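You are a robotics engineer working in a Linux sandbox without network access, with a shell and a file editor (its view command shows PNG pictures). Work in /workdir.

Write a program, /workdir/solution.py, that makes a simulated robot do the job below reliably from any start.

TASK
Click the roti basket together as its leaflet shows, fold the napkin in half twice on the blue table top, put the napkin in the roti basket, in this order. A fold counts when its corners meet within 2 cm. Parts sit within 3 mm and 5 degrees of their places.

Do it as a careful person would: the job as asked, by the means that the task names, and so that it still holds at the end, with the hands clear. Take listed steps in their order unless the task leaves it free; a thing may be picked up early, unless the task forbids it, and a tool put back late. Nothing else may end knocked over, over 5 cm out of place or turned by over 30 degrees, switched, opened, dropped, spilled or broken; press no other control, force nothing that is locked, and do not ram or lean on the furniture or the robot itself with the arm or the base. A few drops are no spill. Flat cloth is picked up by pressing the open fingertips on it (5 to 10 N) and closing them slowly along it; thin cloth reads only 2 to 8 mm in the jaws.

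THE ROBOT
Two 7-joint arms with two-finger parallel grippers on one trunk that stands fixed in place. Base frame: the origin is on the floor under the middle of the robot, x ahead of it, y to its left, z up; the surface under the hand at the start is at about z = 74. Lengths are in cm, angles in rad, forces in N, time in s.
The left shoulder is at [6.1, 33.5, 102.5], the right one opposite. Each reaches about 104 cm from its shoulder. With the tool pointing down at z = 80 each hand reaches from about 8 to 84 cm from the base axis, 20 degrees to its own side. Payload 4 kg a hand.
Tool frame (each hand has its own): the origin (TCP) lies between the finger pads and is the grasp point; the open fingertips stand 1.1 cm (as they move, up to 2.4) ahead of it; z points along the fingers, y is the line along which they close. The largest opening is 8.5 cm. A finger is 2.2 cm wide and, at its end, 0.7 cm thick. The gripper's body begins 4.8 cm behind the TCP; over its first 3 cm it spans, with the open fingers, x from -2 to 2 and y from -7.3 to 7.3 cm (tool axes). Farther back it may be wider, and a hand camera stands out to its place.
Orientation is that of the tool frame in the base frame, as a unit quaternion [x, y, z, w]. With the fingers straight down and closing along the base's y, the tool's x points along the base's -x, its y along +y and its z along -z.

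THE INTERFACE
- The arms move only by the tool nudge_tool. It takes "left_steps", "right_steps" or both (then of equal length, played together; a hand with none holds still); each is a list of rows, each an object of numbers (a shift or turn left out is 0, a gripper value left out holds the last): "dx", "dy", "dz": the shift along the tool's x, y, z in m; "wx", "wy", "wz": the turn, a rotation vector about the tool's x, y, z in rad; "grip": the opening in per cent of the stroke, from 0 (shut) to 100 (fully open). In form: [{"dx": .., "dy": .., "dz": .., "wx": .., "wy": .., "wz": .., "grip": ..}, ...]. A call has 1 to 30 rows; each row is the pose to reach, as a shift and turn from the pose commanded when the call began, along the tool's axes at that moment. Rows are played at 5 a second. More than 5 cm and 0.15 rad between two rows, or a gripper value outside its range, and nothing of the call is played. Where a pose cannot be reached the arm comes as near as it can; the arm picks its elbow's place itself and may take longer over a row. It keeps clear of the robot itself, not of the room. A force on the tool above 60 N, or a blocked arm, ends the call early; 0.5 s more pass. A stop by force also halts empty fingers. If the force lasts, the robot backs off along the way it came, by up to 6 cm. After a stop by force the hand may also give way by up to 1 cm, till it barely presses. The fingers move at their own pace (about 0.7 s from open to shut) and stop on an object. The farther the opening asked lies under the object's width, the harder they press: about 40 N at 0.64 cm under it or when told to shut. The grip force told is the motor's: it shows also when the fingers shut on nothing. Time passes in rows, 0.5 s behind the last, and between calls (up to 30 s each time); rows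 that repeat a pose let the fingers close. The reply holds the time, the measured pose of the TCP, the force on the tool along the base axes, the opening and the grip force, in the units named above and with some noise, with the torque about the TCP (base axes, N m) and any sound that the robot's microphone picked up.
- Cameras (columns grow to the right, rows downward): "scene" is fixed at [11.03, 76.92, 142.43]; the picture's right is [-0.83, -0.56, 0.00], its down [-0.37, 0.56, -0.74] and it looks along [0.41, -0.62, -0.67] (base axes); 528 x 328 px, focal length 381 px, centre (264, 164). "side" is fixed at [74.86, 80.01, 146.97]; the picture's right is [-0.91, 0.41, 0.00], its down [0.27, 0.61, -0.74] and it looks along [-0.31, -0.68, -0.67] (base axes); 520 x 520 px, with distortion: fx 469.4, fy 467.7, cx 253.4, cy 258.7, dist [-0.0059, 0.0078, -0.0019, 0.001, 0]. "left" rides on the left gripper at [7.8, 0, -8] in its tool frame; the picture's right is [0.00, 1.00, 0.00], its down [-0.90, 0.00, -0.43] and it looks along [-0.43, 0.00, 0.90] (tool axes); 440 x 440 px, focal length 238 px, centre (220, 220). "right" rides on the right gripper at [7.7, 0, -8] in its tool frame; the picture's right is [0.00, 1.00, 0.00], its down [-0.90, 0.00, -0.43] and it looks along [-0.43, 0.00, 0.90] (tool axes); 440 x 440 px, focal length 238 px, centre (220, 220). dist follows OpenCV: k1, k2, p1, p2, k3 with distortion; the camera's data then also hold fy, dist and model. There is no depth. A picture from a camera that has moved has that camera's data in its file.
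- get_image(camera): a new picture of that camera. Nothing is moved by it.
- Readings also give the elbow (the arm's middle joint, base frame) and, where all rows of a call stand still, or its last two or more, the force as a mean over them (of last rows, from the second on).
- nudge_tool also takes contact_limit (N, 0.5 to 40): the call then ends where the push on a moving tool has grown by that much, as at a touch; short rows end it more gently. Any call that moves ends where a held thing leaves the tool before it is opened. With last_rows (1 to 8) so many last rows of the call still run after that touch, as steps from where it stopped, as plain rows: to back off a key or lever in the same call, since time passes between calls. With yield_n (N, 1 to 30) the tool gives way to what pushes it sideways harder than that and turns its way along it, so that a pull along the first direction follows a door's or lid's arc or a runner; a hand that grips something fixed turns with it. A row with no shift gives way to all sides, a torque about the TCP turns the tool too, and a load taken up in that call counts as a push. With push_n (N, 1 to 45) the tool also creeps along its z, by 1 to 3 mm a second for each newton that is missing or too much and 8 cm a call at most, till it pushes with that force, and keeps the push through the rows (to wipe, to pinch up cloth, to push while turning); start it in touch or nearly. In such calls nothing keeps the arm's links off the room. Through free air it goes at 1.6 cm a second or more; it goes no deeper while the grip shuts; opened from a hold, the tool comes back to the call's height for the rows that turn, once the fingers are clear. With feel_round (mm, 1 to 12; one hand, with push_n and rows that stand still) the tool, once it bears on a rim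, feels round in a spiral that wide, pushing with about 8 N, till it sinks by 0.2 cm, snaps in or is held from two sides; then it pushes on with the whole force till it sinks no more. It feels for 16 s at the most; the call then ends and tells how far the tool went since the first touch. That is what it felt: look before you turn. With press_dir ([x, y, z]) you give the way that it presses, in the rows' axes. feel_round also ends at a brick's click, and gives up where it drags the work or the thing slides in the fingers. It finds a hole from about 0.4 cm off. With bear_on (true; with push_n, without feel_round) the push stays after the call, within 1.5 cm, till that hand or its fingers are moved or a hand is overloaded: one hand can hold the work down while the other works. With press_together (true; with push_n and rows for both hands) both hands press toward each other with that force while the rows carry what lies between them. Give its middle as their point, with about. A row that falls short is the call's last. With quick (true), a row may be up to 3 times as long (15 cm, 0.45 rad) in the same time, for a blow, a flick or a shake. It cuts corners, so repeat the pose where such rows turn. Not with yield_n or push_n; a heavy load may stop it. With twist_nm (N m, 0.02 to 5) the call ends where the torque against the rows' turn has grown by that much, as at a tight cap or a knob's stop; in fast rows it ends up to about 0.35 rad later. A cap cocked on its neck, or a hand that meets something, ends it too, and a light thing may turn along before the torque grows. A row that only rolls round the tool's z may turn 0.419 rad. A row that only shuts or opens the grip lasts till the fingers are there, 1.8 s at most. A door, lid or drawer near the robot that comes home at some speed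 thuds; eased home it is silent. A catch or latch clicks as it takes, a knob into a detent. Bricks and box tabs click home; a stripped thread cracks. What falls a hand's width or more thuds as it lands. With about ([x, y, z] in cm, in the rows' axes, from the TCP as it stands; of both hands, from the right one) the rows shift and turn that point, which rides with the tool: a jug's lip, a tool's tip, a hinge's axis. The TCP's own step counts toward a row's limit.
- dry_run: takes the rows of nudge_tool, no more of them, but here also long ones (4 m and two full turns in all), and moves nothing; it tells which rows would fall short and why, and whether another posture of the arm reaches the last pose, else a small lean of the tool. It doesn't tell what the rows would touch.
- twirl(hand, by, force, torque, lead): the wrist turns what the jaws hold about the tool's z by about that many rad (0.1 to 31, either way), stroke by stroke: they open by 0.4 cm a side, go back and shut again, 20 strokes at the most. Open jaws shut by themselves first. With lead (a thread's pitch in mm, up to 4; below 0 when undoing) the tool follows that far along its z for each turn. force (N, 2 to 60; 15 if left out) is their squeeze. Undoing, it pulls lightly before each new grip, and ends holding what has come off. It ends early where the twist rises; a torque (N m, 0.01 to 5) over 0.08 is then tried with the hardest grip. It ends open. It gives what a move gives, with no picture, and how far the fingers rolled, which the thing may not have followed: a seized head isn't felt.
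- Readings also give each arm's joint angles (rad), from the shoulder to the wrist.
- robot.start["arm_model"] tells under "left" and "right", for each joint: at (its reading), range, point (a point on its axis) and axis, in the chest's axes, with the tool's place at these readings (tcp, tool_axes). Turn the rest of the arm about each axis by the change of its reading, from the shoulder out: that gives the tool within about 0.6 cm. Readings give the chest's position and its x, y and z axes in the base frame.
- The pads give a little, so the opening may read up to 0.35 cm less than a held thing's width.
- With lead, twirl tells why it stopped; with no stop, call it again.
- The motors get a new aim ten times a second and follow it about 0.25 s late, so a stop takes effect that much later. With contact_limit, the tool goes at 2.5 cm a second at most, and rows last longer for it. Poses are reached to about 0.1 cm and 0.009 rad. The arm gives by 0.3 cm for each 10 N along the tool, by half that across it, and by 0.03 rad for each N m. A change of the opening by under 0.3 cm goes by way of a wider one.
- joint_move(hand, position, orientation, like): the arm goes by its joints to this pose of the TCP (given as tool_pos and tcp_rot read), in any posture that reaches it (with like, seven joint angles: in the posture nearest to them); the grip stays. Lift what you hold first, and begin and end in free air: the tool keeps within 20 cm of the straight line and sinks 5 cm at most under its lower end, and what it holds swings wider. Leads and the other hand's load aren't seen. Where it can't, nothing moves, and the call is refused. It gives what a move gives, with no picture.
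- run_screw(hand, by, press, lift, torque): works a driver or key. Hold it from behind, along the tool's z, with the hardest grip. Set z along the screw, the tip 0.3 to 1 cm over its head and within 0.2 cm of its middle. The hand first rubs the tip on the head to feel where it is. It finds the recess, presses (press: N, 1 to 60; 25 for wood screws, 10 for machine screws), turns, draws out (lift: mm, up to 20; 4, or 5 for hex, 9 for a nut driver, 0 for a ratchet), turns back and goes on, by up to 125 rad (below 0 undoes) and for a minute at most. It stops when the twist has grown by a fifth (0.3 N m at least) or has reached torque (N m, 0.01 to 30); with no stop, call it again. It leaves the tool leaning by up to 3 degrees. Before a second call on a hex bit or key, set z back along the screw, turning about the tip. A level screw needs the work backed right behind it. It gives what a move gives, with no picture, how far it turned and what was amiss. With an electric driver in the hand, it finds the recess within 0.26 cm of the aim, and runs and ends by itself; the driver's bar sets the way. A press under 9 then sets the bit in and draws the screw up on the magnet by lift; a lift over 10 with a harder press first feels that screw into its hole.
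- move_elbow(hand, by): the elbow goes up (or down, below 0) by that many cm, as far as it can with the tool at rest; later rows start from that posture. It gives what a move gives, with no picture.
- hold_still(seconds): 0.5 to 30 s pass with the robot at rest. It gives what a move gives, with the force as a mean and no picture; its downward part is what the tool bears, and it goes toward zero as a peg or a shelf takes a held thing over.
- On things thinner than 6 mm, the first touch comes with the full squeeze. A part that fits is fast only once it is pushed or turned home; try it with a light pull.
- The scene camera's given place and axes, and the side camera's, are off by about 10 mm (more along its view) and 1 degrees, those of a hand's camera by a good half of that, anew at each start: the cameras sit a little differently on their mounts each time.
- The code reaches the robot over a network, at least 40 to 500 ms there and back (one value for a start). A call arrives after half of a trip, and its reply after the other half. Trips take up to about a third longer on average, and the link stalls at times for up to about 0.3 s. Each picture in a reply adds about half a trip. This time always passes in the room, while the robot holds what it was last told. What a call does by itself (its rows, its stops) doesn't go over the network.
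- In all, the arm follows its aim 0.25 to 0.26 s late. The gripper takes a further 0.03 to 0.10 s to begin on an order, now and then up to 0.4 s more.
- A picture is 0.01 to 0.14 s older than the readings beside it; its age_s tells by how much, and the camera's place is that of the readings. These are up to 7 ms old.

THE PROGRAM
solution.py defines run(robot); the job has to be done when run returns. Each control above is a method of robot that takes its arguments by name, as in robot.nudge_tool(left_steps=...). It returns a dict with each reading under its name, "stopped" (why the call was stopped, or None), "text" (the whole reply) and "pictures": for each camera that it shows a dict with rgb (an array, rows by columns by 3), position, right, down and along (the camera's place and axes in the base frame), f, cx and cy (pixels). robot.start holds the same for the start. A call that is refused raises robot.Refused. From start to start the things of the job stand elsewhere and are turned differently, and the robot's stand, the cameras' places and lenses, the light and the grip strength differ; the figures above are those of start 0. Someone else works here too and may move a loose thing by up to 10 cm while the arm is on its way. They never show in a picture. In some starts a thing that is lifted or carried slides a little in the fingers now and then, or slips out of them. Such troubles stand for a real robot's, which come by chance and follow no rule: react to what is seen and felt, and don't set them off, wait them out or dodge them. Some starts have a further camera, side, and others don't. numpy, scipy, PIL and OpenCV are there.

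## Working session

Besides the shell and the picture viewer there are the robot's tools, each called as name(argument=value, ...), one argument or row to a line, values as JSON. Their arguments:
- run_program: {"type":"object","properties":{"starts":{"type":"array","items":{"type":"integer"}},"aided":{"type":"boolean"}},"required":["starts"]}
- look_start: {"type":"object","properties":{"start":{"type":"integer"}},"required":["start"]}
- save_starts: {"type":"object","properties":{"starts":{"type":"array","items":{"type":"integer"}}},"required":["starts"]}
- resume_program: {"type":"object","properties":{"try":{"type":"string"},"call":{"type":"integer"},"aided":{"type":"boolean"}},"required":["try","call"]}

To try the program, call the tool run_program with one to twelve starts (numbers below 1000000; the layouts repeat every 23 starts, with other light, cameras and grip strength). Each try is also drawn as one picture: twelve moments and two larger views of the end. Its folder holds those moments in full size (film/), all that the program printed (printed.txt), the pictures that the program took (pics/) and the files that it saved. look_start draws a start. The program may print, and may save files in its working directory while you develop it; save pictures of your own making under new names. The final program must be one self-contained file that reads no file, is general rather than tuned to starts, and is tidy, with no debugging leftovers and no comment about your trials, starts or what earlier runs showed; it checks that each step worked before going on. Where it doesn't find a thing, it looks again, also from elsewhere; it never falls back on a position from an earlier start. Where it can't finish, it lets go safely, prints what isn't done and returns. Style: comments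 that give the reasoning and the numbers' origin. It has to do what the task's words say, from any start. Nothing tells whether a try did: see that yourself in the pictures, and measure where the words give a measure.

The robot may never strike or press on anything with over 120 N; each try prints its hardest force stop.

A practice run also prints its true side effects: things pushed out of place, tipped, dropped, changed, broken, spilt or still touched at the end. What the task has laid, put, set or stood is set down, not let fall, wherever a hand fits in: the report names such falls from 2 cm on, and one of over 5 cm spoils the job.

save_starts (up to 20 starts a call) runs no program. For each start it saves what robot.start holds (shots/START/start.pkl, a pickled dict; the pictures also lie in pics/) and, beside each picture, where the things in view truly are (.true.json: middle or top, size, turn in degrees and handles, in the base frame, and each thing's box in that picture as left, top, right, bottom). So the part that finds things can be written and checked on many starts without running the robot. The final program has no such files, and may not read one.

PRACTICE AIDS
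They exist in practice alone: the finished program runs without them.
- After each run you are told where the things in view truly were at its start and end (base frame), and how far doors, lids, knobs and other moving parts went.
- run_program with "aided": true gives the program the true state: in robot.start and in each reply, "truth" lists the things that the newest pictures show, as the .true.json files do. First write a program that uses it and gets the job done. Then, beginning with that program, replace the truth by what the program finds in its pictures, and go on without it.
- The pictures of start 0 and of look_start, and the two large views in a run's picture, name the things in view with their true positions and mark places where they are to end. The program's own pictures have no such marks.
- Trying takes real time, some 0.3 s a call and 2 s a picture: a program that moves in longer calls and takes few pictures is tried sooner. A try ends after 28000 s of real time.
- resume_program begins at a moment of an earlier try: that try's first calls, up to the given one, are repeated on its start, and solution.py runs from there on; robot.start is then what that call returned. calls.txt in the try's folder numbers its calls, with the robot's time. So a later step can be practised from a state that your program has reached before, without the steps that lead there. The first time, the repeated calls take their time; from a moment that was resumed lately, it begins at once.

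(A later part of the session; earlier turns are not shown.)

```bash
cd /workdir && cat p5_cloth.py; cat dev2.py
```

```text
# --------------------------------------------------------------------- cloth

# The napkin is folded square to the robot: first toward it, then to its left.
NEAR, LEFT = heading(180), heading(90)
DIAGONAL = unit(LEFT - NEAR)    # from the folded napkin's closed corner inward
SCOOP_LEAN = 10
INSET = 3.7     # how far inside the edges the hands pinch; nearer, the edge curls
BITE = 4.1      # cloth between the fingertips; under 3.8 cm it may not buckle


def polyline(knots, steps):
    """Points along straight lines through the knots, the first left out, with
    no number changing by more than its step."""
    knots = np.array(knots, float)
    return np.vstack([np.linspace(a, b, 2 + int(max(abs(b - a) / steps)))[1:]
                      for a, b in zip(knots, knots[1:])])


def cloth_points(view, middle, half, z):
    """The piece of cloth in the square about `middle`, as points on level z."""
    points = lattice(at_height(middle, z), half, 0.1)
    seen = view.sample(view.colour["tan"] + view.colour["pale"], points) > 0.5
    seen = cv2.morphologyEx(seen.astype(np.uint8), cv2.MORPH_OPEN, np.ones((3, 3)))
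    # A plain pale thing next to the cloth has no orange checks near it.
    checks = (view.sample(view.colour["tan"], points) > 0.5).astype(np.uint8)
    near_checks = cv2.dilate(cv2.erode(checks, np.ones((3, 3))), np.ones((41, 41)))
    points = points[largest_patch(seen & near_checks > 0)]
    if len(points) < 8000:
        raise Mishap("the napkin is not where it was")
    return points


def outermost(points, way):
    return points[np.argmax(points @ way)]


def chord(points, through, way):
    """Where the line through a point along `way` enters and leaves the cloth."""
    offsets = points - through
    strip = offsets[abs(offsets @ np.cross(way, UP)) < 1] @ way
    return through + np.outer(np.percentile(strip, (0.3, 99.7)), way)


def both_ends(middle, yaw, reaches):
    """The hands on a line with this heading, their cameras outward."""
    return {hand: tips_at(middle + reach * heading(yaw + side), down(yaw + side))
            for hand, side, reach in zip(HANDS, (0, 180), reaches)}


class Folding:
    """Folds the napkin and puts it in the basket. Limp cloth slips off when it
    is held by its edges, so it is always held by a crease."""

    def __init__(self, scene):
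        self.scene, self.arms = scene, scene.arms

    def pinch(self, tools, width, force, drift=(0, 0, 0), ease=0.0):
        """Sets the open fingertips on the cloth and closes them slowly along it.
        The tool shifts by `drift`, in its axes, for each cm that they close.
        From the opening `ease` on they stop pressing."""
        arms, here = self.arms, flat(0, 0, 0, 0)

        def together(rows, **options):
            arms.nudge(**{hand + "_steps": rows for hand in tools}, **options)

        def closing(start, end):
            widths = np.r_[start, np.linspace(start, end, 2 + int((start - end) / 0.38)), end]
            # The fingers follow their orders about one row late.
            return [arms.row(here, here.shifted((start - was) * np.array(drift)), now)
                    for was, now in zip(widths, widths[1:])]

        for height, step in ((5, ROW_SHIFT), (0.8, 1.5)):
            goals = {hand: tool.shifted(height * UP) for hand, tool in tools.items()}
            if not arms.move_both(goals, step, grip=width):
                arms.fail(" or the ".join(tools))
        together([{}] * 8, push_n=force)
        together(closing(width, ease), push_n=force)
        if ease:
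            together([arms.row(here, here.backed(0.35), None)])
            together(closing(ease, 0))
        # Shut by an order of its own, as cloth that shifts can end the rows early.
        together([{"grip": 0.0}, {}])
        self.check_hold(tools)

    def check_hold(self, hands):
        """A crease reads 0.15 cm or more in the fingers."""
        if any(self.arms.opening(hand) < 0.1 for hand in hands):
            raise Mishap("the fingers have no hold of the napkin")

    def carry(self, paths):
        if not self.arms.play(paths):
            self.arms.fail(" or the ".join(paths))
        self.check_hold(paths)

    def retried(self, take):
        """A pinch that comes up empty leaves the cloth lying, so it is tried
        again after a new look."""
        arms = self.arms
        for _ in range(3):
            try:
                return take()
            except Mishap as mishap:
                print(f"{mishap}; looking again")
                low = [hand for hand in HANDS if arms.pose(hand).p[2] < TABLE + 5]
                if low:
                    arms.grip(low, BITE)
                    arms.move_both({hand: arms.pose(hand).shifted(6 * UP) for hand in low}, 1.5)
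        raise Trouble("the napkin could not be picked up")

    def middle_line(self):
        """The flat napkin's middle, and the places for the left and the right
        hand. Its edges are not straight, so these are measured from the edges
        next to them."""
        scene = self.scene
        square = scene.loose[NAPKIN][0]
        view = scene.look_down("right", square.p, 36)
        square = search(view, NAPKIN, square.p, 11)[0][1]
        points = cloth_points(view, square.p, 18, square.p[2])
        scene.loose[NAPKIN] = [square]
        yaw = wrap(square.yaw, 90)
        corners = [outermost(points, heading(yaw + way)) for way in (45, 135, 225, 315)]
        sides = np.linalg.norm(corners - np.roll(corners, 1, 0), axis=1)
        if abs(sides - 2 * NAPKIN.half[0]).max() > 2.5:
            raise Trouble("the napkin does not lie flat")
        middle, across = np.mean(corners, 0), heading(yaw + 90)
        ends = chord(points, middle, -across) - np.outer((INSET, -INSET), across)
        return middle, *(chord(points, end, heading(yaw)).mean(0) for end in ends)

    def take_middle(self):
        """Pinches both ends of the middle line. Returns its middle, its heading
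        and how far the hands are from the middle."""
        middle, left, right = self.middle_line()
        across = unit(left - right)
        reaches = np.array([(left - middle) @ across, (middle - right) @ across])
        middle, yaw = right + reaches[1] * across, azimuth(across)
        for hand in HANDS[::-1]:
            self.arms.travel(hand, both_ends(middle + 9 * UP, yaw, reaches)[hand], BITE)
        # Once the ridge stands, pressing fingers would only crumple it.
        self.pinch(both_ends(middle, yaw, reaches), BITE, 7, ease=2.3)
        return middle, yaw, reaches

    def fold_once(self, crease):
        """Both hands lift the middle line till the halves hang side by side,
        then draw them down flat, with the crease's middle at `crease`. The
        right hand keeps its hold; returns how far from the middle that is."""
        arms = self.arms
        middle, yaw, reaches = self.retried(self.take_middle)
        # Half the napkin hangs 13 cm from the fingers; 21 cm lays it out straight.
        hanging = at_height(crease - 21 * NEAR, middle[2] + 17)
        risen = at_height(middle + 0.77 * (hanging - middle), hanging[2])

        def draw(knots, steps):
            poses = [both_ends(knot[:3], knot[3], reaches + knot[4]) for knot in polyline(knots, steps)]
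            self.carry({hand: [pose[hand] for pose in poses] for hand in HANDS})

        # The hands spread by 0.1 cm each, which keeps the crease taut with 2 to 4 N.
        draw([(*middle, yaw, -0.1), (*risen, 90, 0.1), (*hanging, 90, 0.1)], (1.2, 1.2, 1.2, 3, 1))
        # A hem that still swings would be tucked under as it meets the table.
        arms.robot.hold_still(seconds=4)
        draw([(*hanging, 90, 0.1), (*crease[:2], middle[2] + 0.6, 90, 0.1)], 0.85)
        tool = arms.pose("left")
        arms.play({"left": [tool] * 3}, grip=2.1)
        arms.go("left", tool.shifted(3 * NEAR + 2.5 * UP), step=0.7)
        arms.go("left", tool.shifted(3 * NEAR + 10 * UP), step=2)
        self.scene.park("left")
        return reaches[1]

    def fold_again(self, crease, half):
        """The right hand takes its end of the crease in a half circle to the
        other end, round the far side. The half that it leads rolls over in a
        cone, so both layers stay held."""
        arms, hand = self.arms, "right"

        def on_circle(angle, z):
            # The crease rises from the table by about 1.6 cm with no more length.
            radius = np.sqrt(half ** 2 - max(0, z - 1.6) ** 2)
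            return tips_at(crease + radius * heading(angle - 90) + z * UP, down(angle - 90))

        knots = [(0, 0.7), (15, 4), (45, 6), (135, 6), (163, 4), (178.5, 1.6)]
        self.carry({hand: [on_circle(*knot) for knot in polyline(knots, (6, 1.5))]})
        end = on_circle(*knots[-1])

        def beside(near, z):
            return end.shifted(near * NEAR + (z - 1.6) * UP)

        arms.play({hand: [end] * 2}, grip=1.5)
        arms.go(hand, beside(0.5, 3), beside(1, 6), step=0.8)
        # The pinched ridge stands up and holds the top layer back. Shut fingers
        # press it over and draw it a little toward the robot.
        arms.go(hand, beside(-1, 5), grip=0)
        arms.go(hand, beside(-0.5, 2.5), beside(1.3, 1.0), step=0.6)
        arms.nudge(right_steps=[{}] * 8, push_n=3)
        arms.move(hand, arms.pose(hand).shifted(1.2 * NEAR), step=0.21, push_n=2)
        arms.go(hand, arms.pose(hand).shifted(6 * UP), step=1.5)

    def fold(self, crease):
        self.fold_again(crease, self.fold_once(crease))
        self.scene.loose[NAPKIN] = [flat(*(crease + 7 * (LEFT - NEAR))[:2], 0)]

    def scoop(self):
        """Takes all layers by the closed corner. One finger pins them, while the
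        other one, which is lower, comes in along the table from 1 cm outside."""
        middle, inward, lean = self.scene.loose[NAPKIN][0].p, DIAGONAL, SCOOP_LEAN
        view = self.scene.look_down("right", middle, 28)
        corner = outermost(cloth_points(view, middle, 14, TABLE + 0.4), -inward)
        axes = down(azimuth(inward) - 90, lean, azimuth(inward))
        sine, cosine = np.sin(np.radians(lean)), np.cos(np.radians(lean))
        width, across = (BITE + 1) / cosine, cosine * inward + sine * UP
        tips = at_height(corner - inward, TABLE + 0.7 * sine) + width / 2 * across
        drift = (0, (cosine ** 2 - 0.5) * (across @ axes[:, 1]), 0.1)
        tool = Pose(tips, axes).backed(tip_ahead(width))
        self.arms.travel("right", tool.shifted(7 * UP), width)
        self.pinch({"right": tool.shifted(0.4 * UP)}, width, 6, drift)

    def put_in(self):
        """Draws the napkin by its closed corner over the rim. The layers would
        fan out if it hung free or went round a bend, so it trails straight
        behind the hand. It comes in askew to fit in the basket, with the side
        of the first crease ahead, on which the rim can't catch a layer."""
        arms, scene, hand = self.arms, self.scene, "right"
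        scene.locate(scene.hide_seated(scene.look_down(hand, scene.basket.p, 30)), BASKET, scene.basket)
        self.retried(self.scoop)
        start = at_height(arms.pose(hand).point([0, 0, TIP]), TABLE)
        first, last = azimuth(DIAGONAL), 58 + wrap(scene.basket.yaw, 180)

        def tool(point, z, trail=last, lean=0):
            return tips_at(point + z * UP, down(trail - 90, lean, trail))

        def before(cm):
            return at_height(scene.basket.p, TABLE) + cm * heading(last) + 0.5 * heading(last + 90)

        # 11 cm up, the cloth clears the trim and its end still drags.
        self.carry({hand: arms.route(hand, [
            tool(start - DIAGONAL, 2.5, first, SCOOP_LEAN),
            tool((start + before(18)) / 2, 8, (first + 2 * last) / 3, SCOOP_LEAN / 2),
            tool(before(18), 11)], 1.2)})
        end = tool(before(-7.2), 3.7)
        for goals in ([tool(before(4), 11)], [tool(before(-3.7), 6.3), end]):
            self.carry({hand: arms.route(hand, goals, 1.1)})
        arms.play({hand: [end] * 2}, grip=2.5)
        arms.go(hand, end.backed(3), tool(before(-3), 16), step=1)
        scene.look_down(hand, scene.basket.p, 30)


# ---- dev hooks
import os,sys,pickle,traceback,time
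np.set_printoptions(precision=2,suppress=True,linewidth=200)
class D: n=0; fits=[]; truth=[]; rec=None; out=sys.stdout; all={}
NAME={'basket':'roti basket','grid':'steam grid','trim':'rim trim','handle':'basket handle'}
def tpose(t):
    n=t['name']; x,y,z=t['centre']
    dy,dz={'steam grid':(90,-0.05),'rim trim':(0,0.65),'basket handle':(90,2.05),'roti basket':(0,-2.25)}[n]
    return flat(x,y,t['yaw']+dy,z+dz)
def terr(shape,P):
    T=[t for t in D.truth if t['name']==NAME.get(shape.name) and 'centre' in t]
    if not T: return 'no truth'
    t=min(T,key=lambda t:np.linalg.norm(tpose(t).p-P.p)); e=tpose(t).inverse()@P
    return f"err {e.p} {wrap(e.yaw,180):.1f} tilt {np.degrees(np.arccos(min(1,P.R[2,2]))):.1f}/{t['tilt']}"
def nums(P): return np.r_[P.p,np.degrees(Rotation.from_matrix(P.R).as_rotvec())]
def pp(P): return None if P is None else (P.p,P.R)
def save(**k):
    D.rec.update(k); pickle.dump(D.rec,open(D.rec['file'],'wb'))
def hook(cls,name):
    def deco(f):
        old=getattr(cls,name); setattr(cls,name,lambda s,*a,**k:f(old,s,*a,**k))
    return deco
@hook(Scene,'look')
def _(old,s,hand,tag=None):
    r=s.arms.robot.get_image(camera=hand); p=r['pictures'][hand]; D.n+=1; D.truth=r.get('truth') or []
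    f=sys._getframe(2); f=f.f_back if f.f_code.co_name.startswith('<') else f
    tag=f"{D.n:03d}_{tag or f.f_code.co_name}_{hand[0]}"; cv2.imwrite(tag+'.png',p['rgb'][...,::-1])
    D.rec=dict(file=tag+'.pkl',cam=hand,pic=p,truth=D.truth,mount=pp(s.mount[hand]),last={k:v for k,v in s.arms.reply.items() if k not in('pictures','truth')},
        loose={sh.name:[pp(x) for x in v] for sh,v in s.loose.items() if sh is not LYING},seated=[(sh.name,pp(x)) for sh,x in s.seated],bounds=(s.near_edge,s.right_end)); save()
    for t in D.truth:
        if 'centre' in t and 'tilt' in t and t['name'].startswith(('roti basket l',)): D.all['leaf']=t
    return View(p,s.mount[hand],s.arms.pose(hand),s.arms.opening(hand))
@hook(Arms,'nudge')
def _(old,s,**k):
    old(s,**k); r=s.reply; notes=[l[:140] for l in r['text'].split('\n') if 'reach' in l or 'heard' in l]
    if r['stopped'] or notes:
        h=[h for h in HANDS if h+'_steps' in k][0]
        print('    !',h[0],r['t'],np.array(r[h+'_tool_pos']),'F',r[h+'_wrist_force'],(r['stopped'] or '').replace('the force on the tool changed','')[:90],notes)
_fit=fit
def fit(view,shape,pose,freedom,axes=None,reaches=(8,4,2)):
    P,sup=_fit(view,shape,pose,freedom,axes,reaches); who=sys._getframe(1).f_code.co_name
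    if who in('pick','confirm'):
        print(f"   {D.n:03d} {who} {shape.name} sup {sup:.2f} moved {np.linalg.norm(P.p-pose.p):.2f}",terr(shape,P)); save(**{'fit_'+shape.name:(pp(pose),pp(P),sup)})
    D.fits.append((P,sup))
    if who=='measure_held': D.sups.append(round(float(sup),2))
    return P,sup
@hook(Scene,'refine')
def _(old,s,view,shape,expected,*sighted):
    D.fits=[]; start=(*sighted,None)[0]
    try: return old(s,view,shape,expected,*sighted)
    finally:
        P,sup=max(D.fits,key=lambda f:f[1]); print(f"   {D.n:03d} refine {shape.name} sup {sup:.2f}/{D.fits[0][1]:.2f} moved {np.linalg.norm(P.p-expected.p):.2f}",terr(shape,P)); save(**{'fit_'+shape.name:(pp(start or expected),pp(P),sup)})
@hook(Scene,'sightings')
def _(old,s,view,shape,middle,half,*a):
    f=old(s,view,shape,middle,half,*a)
    if half>12: print(f"   {D.n:03d} sight {shape.name}",[(round(float(a),2),p.p[:2].round(1).tolist(),round(float(p.yaw))) for a,p in f])
    return f
@hook(Scene,'calibrate')
def _(old,s,hand): old(s,hand); print('mount',hand,nums(s.mount[hand]),s.arms.reply['t'])
@hook(Assembly,'choose')
def _(old,s,part,seats):
    pose,p=old(s,part,seats); z=(pose@p.take).R[:,2]
    print(f"== {part.shape.name:6s} {p.hand:5s} t {s.arms.reply['t']:.0f} cost {p.cost:5.2f} at {pose.p[:2].round(1)} {pose.yaw:4.0f} lean x{np.degrees(np.arcsin(z[0])):3.0f} y{np.degrees(np.arcsin(z[1])):3.0f} cam {(pose@p.take).yaw:4.0f}->{(p.goal@p.hold).yaw:4.0f} to {p.goal.p.round(1)} {p.goal.yaw:4.0f} {'' if p.seat else 'STOP'}"); return pose,p
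@hook(Assembly,'choose_lying')
def _(old,s):
    pose,p=old(s); print(f"== lying {p.hand} t {s.arms.reply['t']:.0f} cost {p.cost:.2f} at {pose.p.round(1)} {pose.yaw:.0f} cam {(pose@p.take).yaw:.0f} lean {np.degrees(np.arccos(min(1,-p.take.R[2,2]))):.0f} direct {hands_over(p)}"); return pose,p
_settle=settle
def settle(*a):
    r=_settle(*a); D.settled[id(r[1])]=r[0]; return r
D.settled={}
@hook(Scene,'fallen_in')
def _(old,s,views,shape,middle,half,*a):
    R=old(s,views,shape,middle,half,*a); T=[t for t in D.truth if t['name']==NAME[shape.name] and 'centre' in t]
    print(f"   {D.n:03d} fallen{len(views)} {shape.name} at {middle[:2].round()}",[(round(float(D.settled[id(p)]),2),p.p.round(1).tolist(),round(p.yaw),round(np.degrees(np.arccos(min(1,p.R[2,2]))))) for p in R[:3]],'' if len(views)==1 and R else [(t['centre'],t.get('yaw'),t.get('tilt')) for t in T]); return R
@hook(Assembly,'feel_for')
def _(old,s,part,pose,plan):
    try: return old(s,part,pose,plan)
    finally: print('   felt',(pose@plan.take).local(s.arms.pose(plan.hand).p)); s.scene.look(plan.hand,'felt')
@hook(Assembly,'pick')
def _(old,s,part,pose,plan):
    try: return old(s,part,pose,plan)
    finally: print('   grip',s.arms.opening(plan.hand),s.arms.reply[plan.hand+'_grasp_force'])
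@hook(Assembly,'measure_held')
def _(old,s,view,part,guesses,margin):
    D.sups=[]; h=old(s,view,part,guesses,margin)
    print(f"   {D.n:03d} held",D.sups,'change',nums(guesses[-1].inverse()@h),terr(part.shape,view.camera@h)); save(held=(part.shape.name,pp(guesses[-1]),pp(h))); return h
def seat_err(s,hand,part,tool):
    s.scene.look(hand,'in'); B=[t for t in D.truth if t['name']=='roti basket' and 'centre' in t]; T=[t for t in D.truth if t['name']==NAME[part.shape.name]]
    if B and T:
        t=min(T,key=lambda t:np.linalg.norm(tpose(t).p-tool.p)); e=min(((tpose(B[0])@seat).inverse()@tpose(t) for seat in part.seats),key=lambda e:np.linalg.norm(e.p)); return f"true {e.p} {wrap(e.yaw,180):.0f} tilt {t['tilt']}"
    return ''
@hook(Assembly,'seat')
def _(old,s,hand,part,tool,over,out,attempt):
    a=s.arms; ok=(globals().get('SEAT') or (lambda o,*x:o(*x)))(old,s,hand,part,tool,over,out,attempt); F=a.reply[hand+'_wrist_force']
    print(f"RES {part.shape.name} #{attempt} {'OK' if ok else 'NO'} short {a.pose(hand).p[2]-tool.p[2]:.2f} F {F}",seat_err(s,hand,part,tool)); return ok
def nap(s,tag,cam='scene'):
    r=s.arms.robot.get_image(camera=cam); D.n+=1; cv2.imwrite(f"{D.n:03d}_{tag}.png",r['pictures'][cam]['rgb'][...,::-1])
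    t=[t for t in r.get('truth') or [] if t['name']=='napkin']
    if t:
        c=np.array(t[0]['own_corners']); print('NAP',tag,s.arms.reply['t'],c.tolist(),'top',t[0].get('top_z'),'d',np.array([np.linalg.norm(c[i]-c[j]) for i,j in((0,3),(1,2),(0,1),(2,3),(0,2),(1,3))]),'op',[s.arms.opening(h) for h in HANDS]); return c
@hook(Folding,'middle_line')
def _(old,s):
    m,l,r=old(s); c=np.array([t for t in D.truth if t['name']=='napkin'][0]['own_corners']) if D.truth else None
    print('== napkin',m,l,r,'' if c is None else f"err {m-c.mean(0)} {l-(c[0]+c[3])/2} {r-(c[1]+c[2])/2}"); return m,l,r
@hook(Folding,'pinch')
def _(old,s,tools,*a,**k):
    try: old(s,tools,*a,**k)
    finally: nap(s,'pinch')
@hook(Folding,'fold_once')
def _(old,s,*a): r=old(s,*a); nap(s,'fold1'); return r
@hook(Folding,'fold_again')
def _(old,s,*a): old(s,*a); nap(s,'fold2')
@hook(Folding,'carry')
def _(old,s,paths):
    try: old(s,paths)
    finally: nap(s,'carry')
def start_log():
    sys.stdout=open('log.txt','w',buffering=1); D.start=int(os.getcwd().split('start')[-1].split('_')[0])
```

```bash
cd /workdir && sed -n 1,290p p4_basket.py
```

```text
# ------------------------------------------------------------------ assembly

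# How a part is handled; lengths are measured in pictures and by touch.
# seats: its places in the basket's frame.
# tips: where the fingertips hold it, over its origin.
# width: what the opening then reads; gape: the opening on the way to it.
# entry: how far over its seat it first can touch the basket.
# carry: the height at which it passes over all that is on the table by then.
# pitches, rolls: leans of the tool along and across it that still hold it well.
Part = namedtuple("Part", "shape seats tips width gape entry carry pitches rolls")

# In the leaflet's order. A grid is held by its fin and only laid in; trims
# and handles snap in.
GRIDS = Part(GRID, [flat(x, 0, 90, 1.2) for x in (-5.05, 5.05)],
             0.2, 0.4, 2.4, 4.1, 81.8, (0, -12, 12), (0,))
TRIMS = Part(TRIM, [flat(0, y, 0, 5.0) for y in (-10.13, 10.13)],
             -1.05, 1.2, 2.4, 1.0, 82.0, (0, -10, 10, 20, 30), (0, -10, 10, -20, 20))
HANDLES = Part(HANDLE, [flat(x, 0, 90, 8.1) for x in (-10.9, 10.9)],
               -1.1, 1.0, 2.8, 1.4, 88.5, (0, -15, 15, -25, 25, -35, 35),
               (0, -15, 15, -25, 25, -35, 35))
# A handle that has fallen on its side is taken across both legs.
LYING_HANDLES = Part(LYING, [], -0.5, 7.35, STROKE, 0, 85.0, (0, -15, 15, -30, 30), (0,))
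# Its usual frame in that of the lying one; its collars lift the legs by 3 degrees.
RIGHTED = Pose([-2.15, 0, -0.1], turn([0, 1, 0], -3) @ [[0, 0, -1], [-1, 0, 0], [0, 1, 0]])

# take, hold: the tool in the part's frame as it comes to it and as it holds it.
# goal: the part's pose in the base frame; seat: None for a stop on the table.
Plan = namedtuple("Plan", "cost hand take hold goal seat")
AWKWARD = 2.0   # a plan that costs more is near the end of reach, or near a thing


def grasps(part):
    """The ways to hold a part, as (cost, take, hold)."""
    for side, pitch, roll in itertools.product((0, 180), part.pitches, part.rolls):
        # A camera that hangs low looks along the part and misses a slide.
        cost = (abs(pitch) + abs(roll)) / 40 + max(0, -pitch - 15) / 25
        rolled = turn([1, 0, 0], roll)
        if part is HANDLES:
            hold = Pose([0, 0, 0], rolled @ down(side, pitch)).backed(TIP + part.tips)
            yield cost, hold, hold
            continue
        # A leaning finger's corner is lower than the middle of its tip.
        tips = (part.tips + 1.1 * abs(np.sin(np.radians(pitch)))) * UP
        if part is LYING_HANDLES:
            tips[0] = -0.5  # clear of the collars
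        hold = Pose(tips, down(side, pitch)).backed(tip_ahead(part.width))
        # Rolled fingers tip a trim over its lower edge as they close.
        foot = flat(0, 0, 0, -part.shape.rest)
        take = foot @ Pose([0, 0, 0], rolled) @ foot.inverse() @ hold
        yield cost, take if roll else hold, hold


def hands_over(plan):
    """Whether a lying handle is held so that the right hand can get at its bar."""
    return plan.hand == "left" and np.allclose(plan.hold.R, down(0))


class Assembly:
    """Puts the basket together."""

    def __init__(self, scene):
        self.scene, self.arms = scene, scene.arms

    # Planning

    def effort(self, hand, poses, points=None, skip=()):
        """The cost of having the hand at these poses; `points` on the tool
        have to be clear of the things at the first."""
        strain = max(self.arms.strain(hand, pose) for pose in poses)
        across = poses[0].p[1] * (1 if hand == "right" else -1)
        cost = strain ** 2 + 20 * max(0, strain - 0.85) + max(0, across - 15) / 50
        if points is not None and cost < 6 * AWKWARD:
            cost += 5 * max(0, 0.7 - self.scene.room(poses[0], points, skip))
        return cost

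    def swing(self, hand, hold, start, goal, step=3.5):
        """Tool poses that carry a thing level from start to goal. Of the two
        ways round it takes the one that is easier on the wrist."""
        short, ways = wrap(goal.yaw - start.yaw), []
        for angle in (short, short - np.copysign(360, short)):
            count = int(max(distance(start, goal) / step, abs(angle) / (2 * step))) + 1
            poses = [Pose(start.p + f * (goal.p - start.p), turn(UP, f * angle) @ start.R) @ hold
                     for f in np.arange(1, count + 1) / count]
            ways.append((self.effort(hand, poses) + abs(angle) / 600, poses))
        return min(ways, key=lambda way: way[0])

    def lift(self, part, pose):
        """The shifts that take a part up from the table. A grid that may have
        the napkin's edge on it is drawn out from under it first."""
        napkin, out = self.scene.loose[NAPKIN][0], np.zeros(3)
        on_table = pose.p[2] < TABLE + GRID.rest + 0.1 and not isinstance(pose, Rough)
        if part.shape is GRID and on_table and overlap(GRID, pose, NAPKIN, napkin, 0.3):
            out[1] = np.copysign(4, pose.p[1] - napkin.p[1])
        return [2 * UP, 2 * UP + out, (part.carry - pose.p[2]) * UP + out]

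    def takes(self, part, pose, rolled=True):
        """Plans that end with the part in the hand."""
        body, lifted, plans = gripper(part.gape), self.lift(part, pose)[-1], []
        for hand, (cost, take, hold) in itertools.product(HANDS, grasps(part)):
            if rolled or take is hold:
                tool = pose @ take
                cost += self.effort(hand, [tool, tool.shifted(lifted)], body, (pose, HOLDER))
                plans.append(Plan(cost, hand, take, hold, None, None))
        return sorted(plans, key=lambda plan: plan.cost)

    def extend(self, part, pose, plans, seat):
        """The best of the plans, led on to a seat."""
        basket, body, options = self.scene.basket, gripper(part.gape), []
        for plan, flip in itertools.product(plans, (0, 180)):
            goal = basket @ seat @ flat(0, 0, flip, 0)
            tool = goal @ plan.hold
            poses = [tool, tool.backed(4.5), tool.shifted((part.carry - goal.p[2]) * UP),
                     tool.shifted(self.aside(part, goal, plan.hold))]
            cost = self.effort(plan.hand, poses, body[body[:, 2] < -4], (pose,))
            options.append(plan._replace(cost=plan.cost + cost, goal=goal, seat=seat))
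        options.sort(key=lambda plan: plan.cost)
        return min((plan._replace(cost=plan.cost + self.swing(
            plan.hand, plan.hold, pose, plan.goal, 12)[0] / 2) for plan in options[:8]),
            key=lambda plan: plan.cost)

    def stopover(self, part, pose, seats):
        """A plan to a free spot from which the part can be put in directly."""
        scene, shape = self.scene, part.shape
        upright = [hold for cost, _, hold in grasps(part) if cost == 0]
        first = [plan for plan in self.takes(part, pose) if plan.cost < 6 * AWKWARD][:4]
        spots = []
        for x, y, yaw in itertools.product(range(4, 45, 2), range(-54, 40, 2), range(0, 180, 30)):
            spot = flat(scene.near_edge + x, y, yaw, TABLE + shape.rest)
            corners = spot.point(shape.box)
            if corners[:, 0].min() < scene.near_edge + 2.5 or distance(spot, pose) > 45:
                continue
            # A trim is taken too low to be set on the cloth; a grid is not.
            cloth = overlap(shape, spot, NAPKIN, scene.loose[NAPKIN][0], 1)
            if cloth and part is TRIMS or any(
                    overlap(shape, spot, other, at, 3 if part is TRIMS else 1)
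                    for other, at in scene.things() if other is not NAPKIN and at is not pose):
                continue
            reach = min(self.effort("right", [spot @ hold]) for hold in upright)
            spots.append((reach + (cloth > 0) + cloth / 200 + distance(spot, pose) / 60,
                          spot.shifted(0.15 * (cloth > 0) * UP)))
        plans = []
        for cost, spot in sorted(spots, key=lambda s: s[0])[:15]:
            second = self.takes(part, spot, rolled=False)
            cost += min(self.extend(part, spot, second, seat).cost for seat in seats)
            for plan, flip in itertools.product(first, (0, 180)):
                goal = spot @ flat(0, 0, flip, 0)
                more = self.effort(plan.hand, [goal @ plan.hold], gripper(part.gape), (pose,))
                more += self.swing(plan.hand, plan.hold, pose, goal, 12)[0] / 2
                plans.append(plan._replace(cost=plan.cost + cost + more, goal=goal))
        return min(plans, key=lambda plan: plan.cost, default=None)

    def choose(self, part, seats):
        """The next part and its plan. A fallen one or else the one nearest to the
        basket goes first, as it is most in the way, to a seat that leaves the
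        other a good one."""
        poses = sorted(self.scene.loose[part.shape],
                       key=lambda p: (not isinstance(p, Rough), distance(p, self.scene.basket)))
        table = []
        for pose in poses:
            takes = self.takes(part, pose, rolled=False)
            table.append([self.extend(part, pose, takes, seat) for seat in seats])
        order = min(itertools.permutations(range(len(seats))), key=lambda order: sum(
            min(row[k].cost, np.inf if part is HANDLES else 4 * AWKWARD)
            for row, k in zip(table, order)))
        plan = table[0][order[0]]
        if plan.cost > AWKWARD and part is not HANDLES:
            stop = self.stopover(part, poses[0], seats)
            if stop and stop.cost + 0.5 < plan.cost:
                plan = stop
        return poses[0], plan

    def choose_lying(self):
        """A lying handle and the plan that brings it between the hands, legs to
        the left. There it is set down unless it is held for handing over."""
        scene, part = self.scene, LYING_HANDLES
        pose = scene.loose[LYING][0]
        spot = Rough([48, scene.basket.p[1] + 30, TABLE + LYING.rest + 0.1], turn(UP, 90))
        plans = [plan._replace(goal=spot, cost=plan.cost + self.swing(
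            plan.hand, plan.hold, pose, spot, 12)[0] / 2) for plan in self.takes(part, pose)]
        return pose, min(plans, key=lambda plan: plan.cost - 1.5 * AWKWARD * hands_over(plan))

    # Handling

    def approach(self, hand, shape, pose, take, gape):
        """Brings the open fingers round a thing, looking twice on the way.
        Returns its pose, or None if it has been moved and needs a new plan."""
        arms, scene = self.arms, self.scene
        arms.travel(hand, (pose @ take).backed(8), STROKE)
        for find, leeway, backs in ((scene.locate, 3, (4, 2.2)), (scene.refine, 0.6, (1.8,))):
            seen = find(scene.hide_seated(scene.look(hand)), shape, pose)
            if distance(seen, pose) > leeway or abs(wrap(seen.yaw - pose.yaw)) > 5 * leeway:
                return None
            pose = seen
            if not arms.move(hand, *((pose @ take).backed(back) for back in backs),
                             step=1, grip=gape, contact_limit=6):
                break
        else:
            arms.move(hand, pose @ take, step=0.3, contact_limit=3)
        if np.linalg.norm(arms.pose(hand).p - (pose @ take).p) > 0.6:
            raise Mishap(f"the fingers were stopped short of a {shape.name}")
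        return pose

    def feel_for(self, part, pose, plan):
        """The same for a fallen part. Its height is the least sure, so the fingers
        go on till they touch what it lies on, or a grid's plate."""
        arms, hand, tool = self.arms, plan.hand, pose @ plan.take
        stretch = tip_ahead(part.width) - tip_ahead(part.gape)   # as they close
        beyond = 0 if part is HANDLES else 0.6 + stretch
        arms.travel(hand, tool.backed(8), part.gape)
        if arms.move(hand, tool.backed(1.8), step=1, contact_limit=6):
            arms.move(hand, tool.backed(-beyond), step=0.2, contact_limit=2)
        if tool.local(arms.pose(hand).p)[2] < -0.8:
            raise Mishap(f"the fingers were stopped short of a {part.shape.name}")
        if beyond:
            arms.go(hand, arms.pose(hand).backed(0.15 + stretch))
        return pose

    def check_hold(self, hand, shape, width):
        if self.arms.opening(hand) < width - 0.22:
            raise Mishap(f"the fingers have no hold of the {shape.name}")

    def close_on(self, hand, shape, width):
        self.arms.grip([hand], 0)
        if abs(self.arms.opening(hand) - width) > 0.22:
            raise Mishap(f"the fingers missed the {shape.name}")

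    def pick(self, part, pose, plan):
        """Closes the fingers on the part. Returns its pose in the camera's frame."""
        arms, scene, hand = self.arms, self.scene, plan.hand
        if plan.take is not plan.hold:
            # The lower of two rolled fingers meets the table first, and it
            # rises as they close.
            arms.grip([hand], part.width + 0.5)
            arms.move(hand, pose @ plan.take, step=0.2, contact_limit=2)
        if arms.reply["stopped"]:
            arms.go(hand, arms.pose(hand).shifted(0.1 * UP))
        self.close_on(hand, part.shape, part.width)
        scene.forget(pose)
        view = scene.look(hand)
        seen = view.tool @ plan.hold.inverse()
        if plan.take is plan.hold and not isinstance(pose, Rough):
            tilt = 2.0 if part is HANDLES else 0.1   # it has play in its holder
            seen = fit(view, part.shape, pose, [0.3, 0.3, 0.03, tilt, 0.1, 3])[0]
        return view.camera.inverse() @ seen

    def lowered(self, part, hold, tools):
        """The same way, but only 2.5 cm over the table where nothing stands near,
        so that a part that slips does not fall far. The basket gets a wide berth,
        as it may have been moved."""
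        scene, shape = self.scene, part.shape
        underside = spread(*(np.linspace(-half, half, 2 + int(half)) for half in shape.half), -shape.rest)
        points = np.vstack([gripper(part.width), hold.inverse().point(underside)])
        drop = (part.carry - shape.rest - TABLE - 2.5) * UP
        free = [scene.clearance(tool.shifted(-drop).point(points)) > 1.2 and np.linalg.norm(
            (tool.point(points) - scene.basket.p)[:, :2], axis=1).min() > 19 for tool in tools]
        return [tool.shifted(-drop * (0.5 * all(free[max(0, k - 1):k + 2]) + 0.5 * all(free[max(0, k - 2):k + 3])))
                for k, tool in enumerate(tools)]

    def carry(self, part, plan, start, goal):
        """Lifts the held part and takes it over the things to above the goal."""
        arms, hand = self.arms, plan.hand
        *first, last = self.lift(part, start)
        tool = arms.pose(hand)
        arms.go(hand, *map(tool.shifted, first), step=0.5)
        # It turns only where it has room in front of the leaflet.
        x, y, z = start.p + last
        start = flat(min(x, self.scene.near_edge + 33), y, start.yaw, z)
        way = self.swing(hand, plan.hold, start, Pose(at_height(goal.p, z), goal.R))[1]
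        way = self.lowered(part, plan.hold, [tool.shifted(last), start @ plan.hold, *way])
        if not arms.move(hand, *way):
            if arms.reply["stopped"]:
                arms.fail(hand)
            arms.travel(hand, way[-1])

    def set_down(self, part, plan):
        """From above the plan's goal on the table."""
        arms, hand, tool = self.arms, plan.hand, plan.goal @ plan.hold
        self.check_hold(hand, part.shape, part.width)
        arms.go(hand, tool.shifted(1.8 * UP), step=2)
        arms.move(hand, tool.shifted(0.05 * UP), step=0.2, contact_limit=2)
        self.scene.loose[part.shape].append(plan.goal)
        self.arms.let_go(hand, part.gape)

    def hand_over(self, giving, seats):
        """The left hand tips a lying handle's bar up, and the right one takes it.
        Each leans by 45 degrees. Returns what the right hand goes on with."""
        arms, scene = self.arms, self.scene
        if scene.loose[HANDLE]:
```

```bash
cd /workdir && sed -n 291,560p p4_basket.py
```

```text
            needed = self.choose(HANDLES, seats)[1].seat
            seats = [seat for seat in seats if seat is not needed]
        tipped = giving.goal.shifted(4.5 * UP) @ Pose([0, 0, 0], turn([0, 1, 0], 45))
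        arms.go("left", tipped @ giving.hold, step=1)
        self.check_hold("left", LYING, LYING_HANDLES.width)
        pose = arms.pose("left") @ giving.hold.inverse() @ RIGHTED
        pose = Rough(pose.p, pose.R)
        plans = [Plan(0, "right", hold, hold, None, None)
                 for cost, _, hold in grasps(HANDLES) if cost == 0]
        plan = min((self.extend(HANDLES, pose, plans, seat) for seat in seats),
                   key=lambda plan: plan.cost)
        try:
            held = self.pick(HANDLES, self.feel_for(HANDLES, pose, plan), plan)
        except Mishap:
            self.arms.let_go("right", HANDLES.gape)
            raise
        self.arms.let_go("left", STROKE)
        scene.park("left")
        return pose, plan, held

    def aside(self, part, goal, hold):
        """From a seat to where the camera sees the held part against the plain
        table, 3 cm outside the wall. A grid's holes show against anything; it
        comes down nearer to the middle, where only its ends are near a wall."""
        rise = (part.entry + 0.7) * UP
        out = unit(at_height(goal.p - self.scene.basket.p, 0))
        if part is GRIDS:
            return rise - 0.5 * out
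        if part is TRIMS:
            # This brings the next wall into view, which tells the place along the trim.
            rise += 3 * heading((goal @ hold).yaw)
        camera = (goal @ hold).point(CAMERA) + rise
        sights = goal.p + rise - camera - np.outer((0, part.shape.rest), UP)
        behind = camera + sights * (TABLE - camera[2]) / sights[:, 2:]
        return rise + out * np.clip(3 - min((behind - goal.p) @ out), 0, 8)

    def measure_held(self, view, part, guesses, margin):
        """The part's pose in the camera's frame. It may have slid along the pads,
        but that is believed only if the support is then better by `margin`."""
        axes, fits = view.tool.R, []
        roll = 2.0 if part is HANDLES else 0.3   # a round bar rolls in the pads
        for held in guesses:
            pose, support = fit(view, part.shape, view.camera @ held,
                                [0.05, 0.03, 0.05, roll, 0.5, 0.3], axes, (4, 2))
            fits.append((support + margin, pose))
        for x, z in np.multiply(CROSS + [(-2, 0), (2, 0)], (0.7, 0.6)):
            start = (view.camera @ guesses[-1]).shifted(axes @ [x, 0, z])
            fits.append(fit(view, part.shape, start, [0.5, 0.03, 0.5, 2 * roll, 5, 0.5], axes)[::-1])
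        return view.camera.inverse() @ max(fits, key=lambda f: f[0])[1]

    def aim(self, view, part, held, seat, find):
        """The tool's pose that seats the held part. Part and basket are taken
        in the same picture, so errors of the arm and the camera drop out."""
        scene, pose = self.scene, view.camera @ held
        scene.hide_seated(view).hide(part.shape.bodies, pose)
        goal = aligned(find(view, BASKET, scene.basket) @ seat, pose)
        return goal @ pose.inverse() @ view.tool

    def find_basket(self, part, plan, held, tool):
        """Looks for a basket that has been moved, past the part in the hand.
        From far up a grid would hide all of it."""
        for up, side in ((1.5, 0), (5, 0), (5, 7), (5, -7), (14, 12), (14, -12)):
            goal = tool.shifted(up * UP + side * heading(tool.yaw + 90))
            if self.effort(plan.hand, [goal], gripper(part.width)) > AWKWARD and side:
                continue
            self.arms.move(plan.hand, Pose(at_height(self.arms.pose(plan.hand).p, goal.p[2]), goal.R), goal)
            if self.arms.reply["stopped"]:
                self.arms.fail(plan.hand)
            try:
                return self.aim(self.scene.look(plan.hand), part, held, plan.seat, self.scene.locate)
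            except Mishap:
                pass
        raise Trouble("the basket is not to be seen")

    def insert(self, part, plan, held):
        """From above the seat; measures anew after each try that is blocked."""
        arms, scene, hand = self.arms, self.scene, plan.hand
        guesses = [held]
        for attempt in range(8):
            goal = aligned(scene.basket @ plan.seat, plan.goal)
            aside = self.aside(part, goal, plan.hold)
            arms.go(hand, (goal @ plan.hold).shifted(aside), step=2)
            self.check_hold(hand, part.shape, part.width)
            view = scene.look(hand)
            held = self.measure_held(view, part, guesses, 0.04 if attempt % 2 else 0.15)
            guesses = [guesses[0], held]
            try:
                tool = self.aim(view, part, held, plan.seat, scene.refine)
                over = aside if part is GRIDS else (part.entry + 0.6) * UP
                arms.go(hand, tool.shifted(over), step=2)
                # A trim or handle now hides the wall that it is to go on.
                find = scene.refine if part is GRIDS else scene.confirm
                tool = self.aim(scene.look(hand), part, held, plan.seat, find)
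            except Mishap:
                if arms.reply["stopped"]:
                    raise
                self.find_basket(part, plan, held, view.tool)
                continue
            out = unit(at_height(goal.p - scene.basket.p, 0))
            if self.seat(hand, part, tool, over, out, attempt):
                scene.seated.append((part.shape, plan.seat))
                return self.arms.let_go(hand, part.gape)
            back = at_height(over, 0.3)
            arms.go(hand, arms.pose(hand).shifted(back), tool.shifted(over), step=0.4)
        raise Trouble(f"a {part.shape.name} does not go into its place")

    def seat(self, hand, part, tool, over, out, attempt):
        """Lowers the part by touch. Returns whether it is home."""
        arms, snaps = self.arms, self.arms.snaps

        def short():
            if arms.snaps == snaps:
                if "left the tool" in (arms.reply["stopped"] or ""):
                    arms.fail(hand)
                self.check_hold(hand, part.shape, part.width)
            return arms.pose(hand).p[2] - tool.p[2]

        def lower(*shifts, limit=3):
            arms.move(hand, *map(tool.shifted, shifts), step=0.17, contact_limit=limit)
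            return short()

        if part is GRIDS:
            # Between the wall and the rib in the middle it has only 0.3 cm of
            # play, so it is laid against the wall first; the basket may slide.
            if lower(over - 0.2 * UP, at_height(over, 1.0)) > 1.3:
                return False
            arms.go(hand, tool.shifted(0.8 * UP + 0.45 * out), step=0.25)
            return lower(0.7 * UP + 0.28 * out, -0.1 * UP + 0.28 * out) < 0.2
        if lower(over - 0.2 * UP, -0.1 * UP) > 0.4 and arms.snaps == snaps:
            # It stands on an edge. A plain push would twist it out of the pads.
            arms.nudge(**{hand + "_steps": [{}] * 4}, push_n=10, feel_round=min(3 + attempt, 5),
                       press_dir=(-UP @ tool.R).tolist())
        if short() < 0.4 and arms.snaps == snaps:
            # It snaps at under 10 N, for which the arm gives 0.3 cm.
            lower(arms.pose(hand).p - tool.p - 0.6 * UP, limit=14)
        if arms.snaps == snaps:
            arms.nudge(**{hand + "_steps": [{}]})   # a late snap is told with the next call
        return arms.snaps > snaps

    def bring(self, part, pose, plan, seats):
        """Takes a part to the plan's goal."""
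        self.scene.clear_way_for(plan.hand)
        if isinstance(pose, Rough):
            self.feel_for(part, pose, plan)
        else:
            pose = self.approach(plan.hand, part.shape, pose, plan.take, part.gape)
            if pose is None:
                return
        held = self.pick(part, pose, plan)
        if not plan.seat:
            self.carry(part, plan, pose, plan.goal)
            if part is not LYING_HANDLES or not hands_over(plan):
                return self.set_down(part, plan)
            part, (pose, plan, held) = HANDLES, self.hand_over(plan, seats)
        self.carry(part, plan, pose, plan.goal.shifted(self.aside(part, plan.goal, plan.hold)))
        self.insert(part, plan, held)

    def recover(self, part, origin, seats):
        """Finds a part that was missed at `origin` or lost on the way from it."""
        scene = self.scene
        last = min(map(self.arms.pose, HANDS), key=lambda tool: tool.p[2])
        for hand in HANDS[::-1]:
            self.arms.put_down(hand)
        # It lands up to 20 cm before the place where the hand comes to a stop.
        way = origin.p - last.p
        places = [last.p + way * min(1, 7 / np.linalg.norm(way)), last.p + way / 2, origin.p]
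        shape = FALLEN[part.shape]
        pose = scene.find_fallen(shape, [*places, scene.basket.p])
        if pose:
            scene.loose[LYING if shape is LYING else part.shape].append(pose)
        elif part is HANDLES:
            # It may stand upright, loose in the sockets or back in the holder.
            loose = [scene.basket.shifted(0.4 * UP) @ seat for seat in seats]
            free = [slot for slot in scene.slots()
                    if all(distance(slot, other) > 2 for other in scene.loose[HANDLE])]
            scene.loose[HANDLE].append(min([Rough(pose.p, pose.R) for pose in loose] + free,
                                           key=lambda pose: distance(pose, last)))
        else:
            raise Trouble(f"a {shape.name} is nowhere to be seen")

    def install(self, part):
        """Brings both parts of a kind to their seats."""
        scene = self.scene
        for _ in range(14):
            taken = [seat for _, seat in scene.seated]
            seats = [seat for seat in part.seats if seat not in taken]
            if not seats:
                return
            if scene.loose[LYING]:
                handled, (pose, plan) = LYING_HANDLES, self.choose_lying()
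            else:
                handled, (pose, plan) = part, self.choose(part, seats)
            shape = handled.shape
            outside = pose.p[2] < TABLE + shape.rest + 0.6 and distance(pose, scene.basket) > 10
            if plan.cost > 2.5 * AWKWARD and outside and overlap(shape, pose, BASKET, scene.basket, 4):
                self.move_basket(self.spot_with_room())
                continue
            if plan.cost > 6 * AWKWARD:
                raise Trouble(f"a {shape.name} is out of reach")
            others = [other for other in scene.loose[part.shape] if other is not pose]
            try:
                self.bring(handled, pose, plan, seats)
            except Mishap as mishap:
                print(f"{mishap}; looking again")
                scene.loose[part.shape], scene.loose[LYING] = others, []
                self.recover(part, pose, seats)
        raise Trouble(f"the {part.shape.name}s could not be put in")

    def spot_with_room(self):
        """A place near the basket's that leaves room for fingers all round it."""
        scene = self.scene

        def crowding(spot):
            x, y, _ = spot.point(BASKET.box).min(0)
            cost = 50 * (max(0, scene.near_edge + 1 - x) + max(0, scene.right_end + 4 - y))
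            for shape, pose in scene.things():
                if pose in scene.loose[shape] and shape is not BASKET:
                    cost += 20 * overlap(shape, pose, BASKET, spot, 1)
                    cost += overlap(shape, pose, BASKET, spot, 5) * (shape is not NAPKIN)
            return cost + distance(spot, scene.basket)

        return min((scene.basket.shifted(cm * heading(way))
                    for cm in (4, 7) for way in range(0, 360, 30)), key=crowding)

    def move_basket(self, goal):
        """The right hand takes the basket by the middle of a wall with sockets,
        0.5 cm over the grids, and carries it just clear of the table."""
        arms, scene, hand = self.arms, self.scene, "right"
        scene.clear_way_for(hand)
        for _ in range(5):
            options = []
            for wall, side, lean, flip in itertools.product(
                    (-10.1, 10.1), (90, -90), (0, 12, -12), (0, 180)):
                hold = tips_at([wall, 0, 1.7 + abs(lean) / 50], down(side, lean))
                end = goal @ flat(0, 0, flip, 0)
                cost = self.effort(hand, [scene.basket @ hold], gripper(3.2), (BASKET, GRID, TRIM))
                cost += self.swing(hand, hold, scene.basket, end, 12)[0] + abs(lean) / 20
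                options.append((cost + (flip > 0) * 9 * (goal.R == scene.basket.R).all(), hold, end))
            _, hold, end = min(options, key=lambda option: option[0])
            try:
                start = self.approach(hand, BASKET, scene.basket, hold, 3.2)
                if start is None:
                    continue
                self.close_on(hand, BASKET, 0.3)
                # It turns 3 cm farther from the napkin, which its corners would sweep.
                berth = 3 * (abs(wrap(end.yaw - start.yaw)) > 15)
                wide = end.shifted([0, -berth, 1.4])
                away = start.shifted([0, min(0, wide.p[1] - start.p[1]) * (berth > 0), 1.4])
                arms.go(hand, start.shifted(1.4 * UP) @ hold, step=0.4)
                arms.go(hand, away @ hold, *self.swing(hand, hold, away, wide, 2)[1],
                        end.shifted(1.4 * UP) @ hold, step=2)
                arms.move(hand, end @ hold, step=0.3, contact_limit=6)
                scene.loose[BASKET] = [end]
                self.arms.let_go(hand, 3.2)
                arms.go(hand, (end @ hold).backed(9), grip=STROKE)
                if distance(scene.locate(scene.hide_seated(scene.look(hand)), BASKET, end), end) < 2:
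                    return
            except Mishap as mishap:
                print(f"{mishap}; looking again")
                self.arms.let_go(hand, 3.2)
                scene.survey({BASKET: 1})
                scene.clear_way_for(hand)
        raise Trouble("the basket could not be moved")
```

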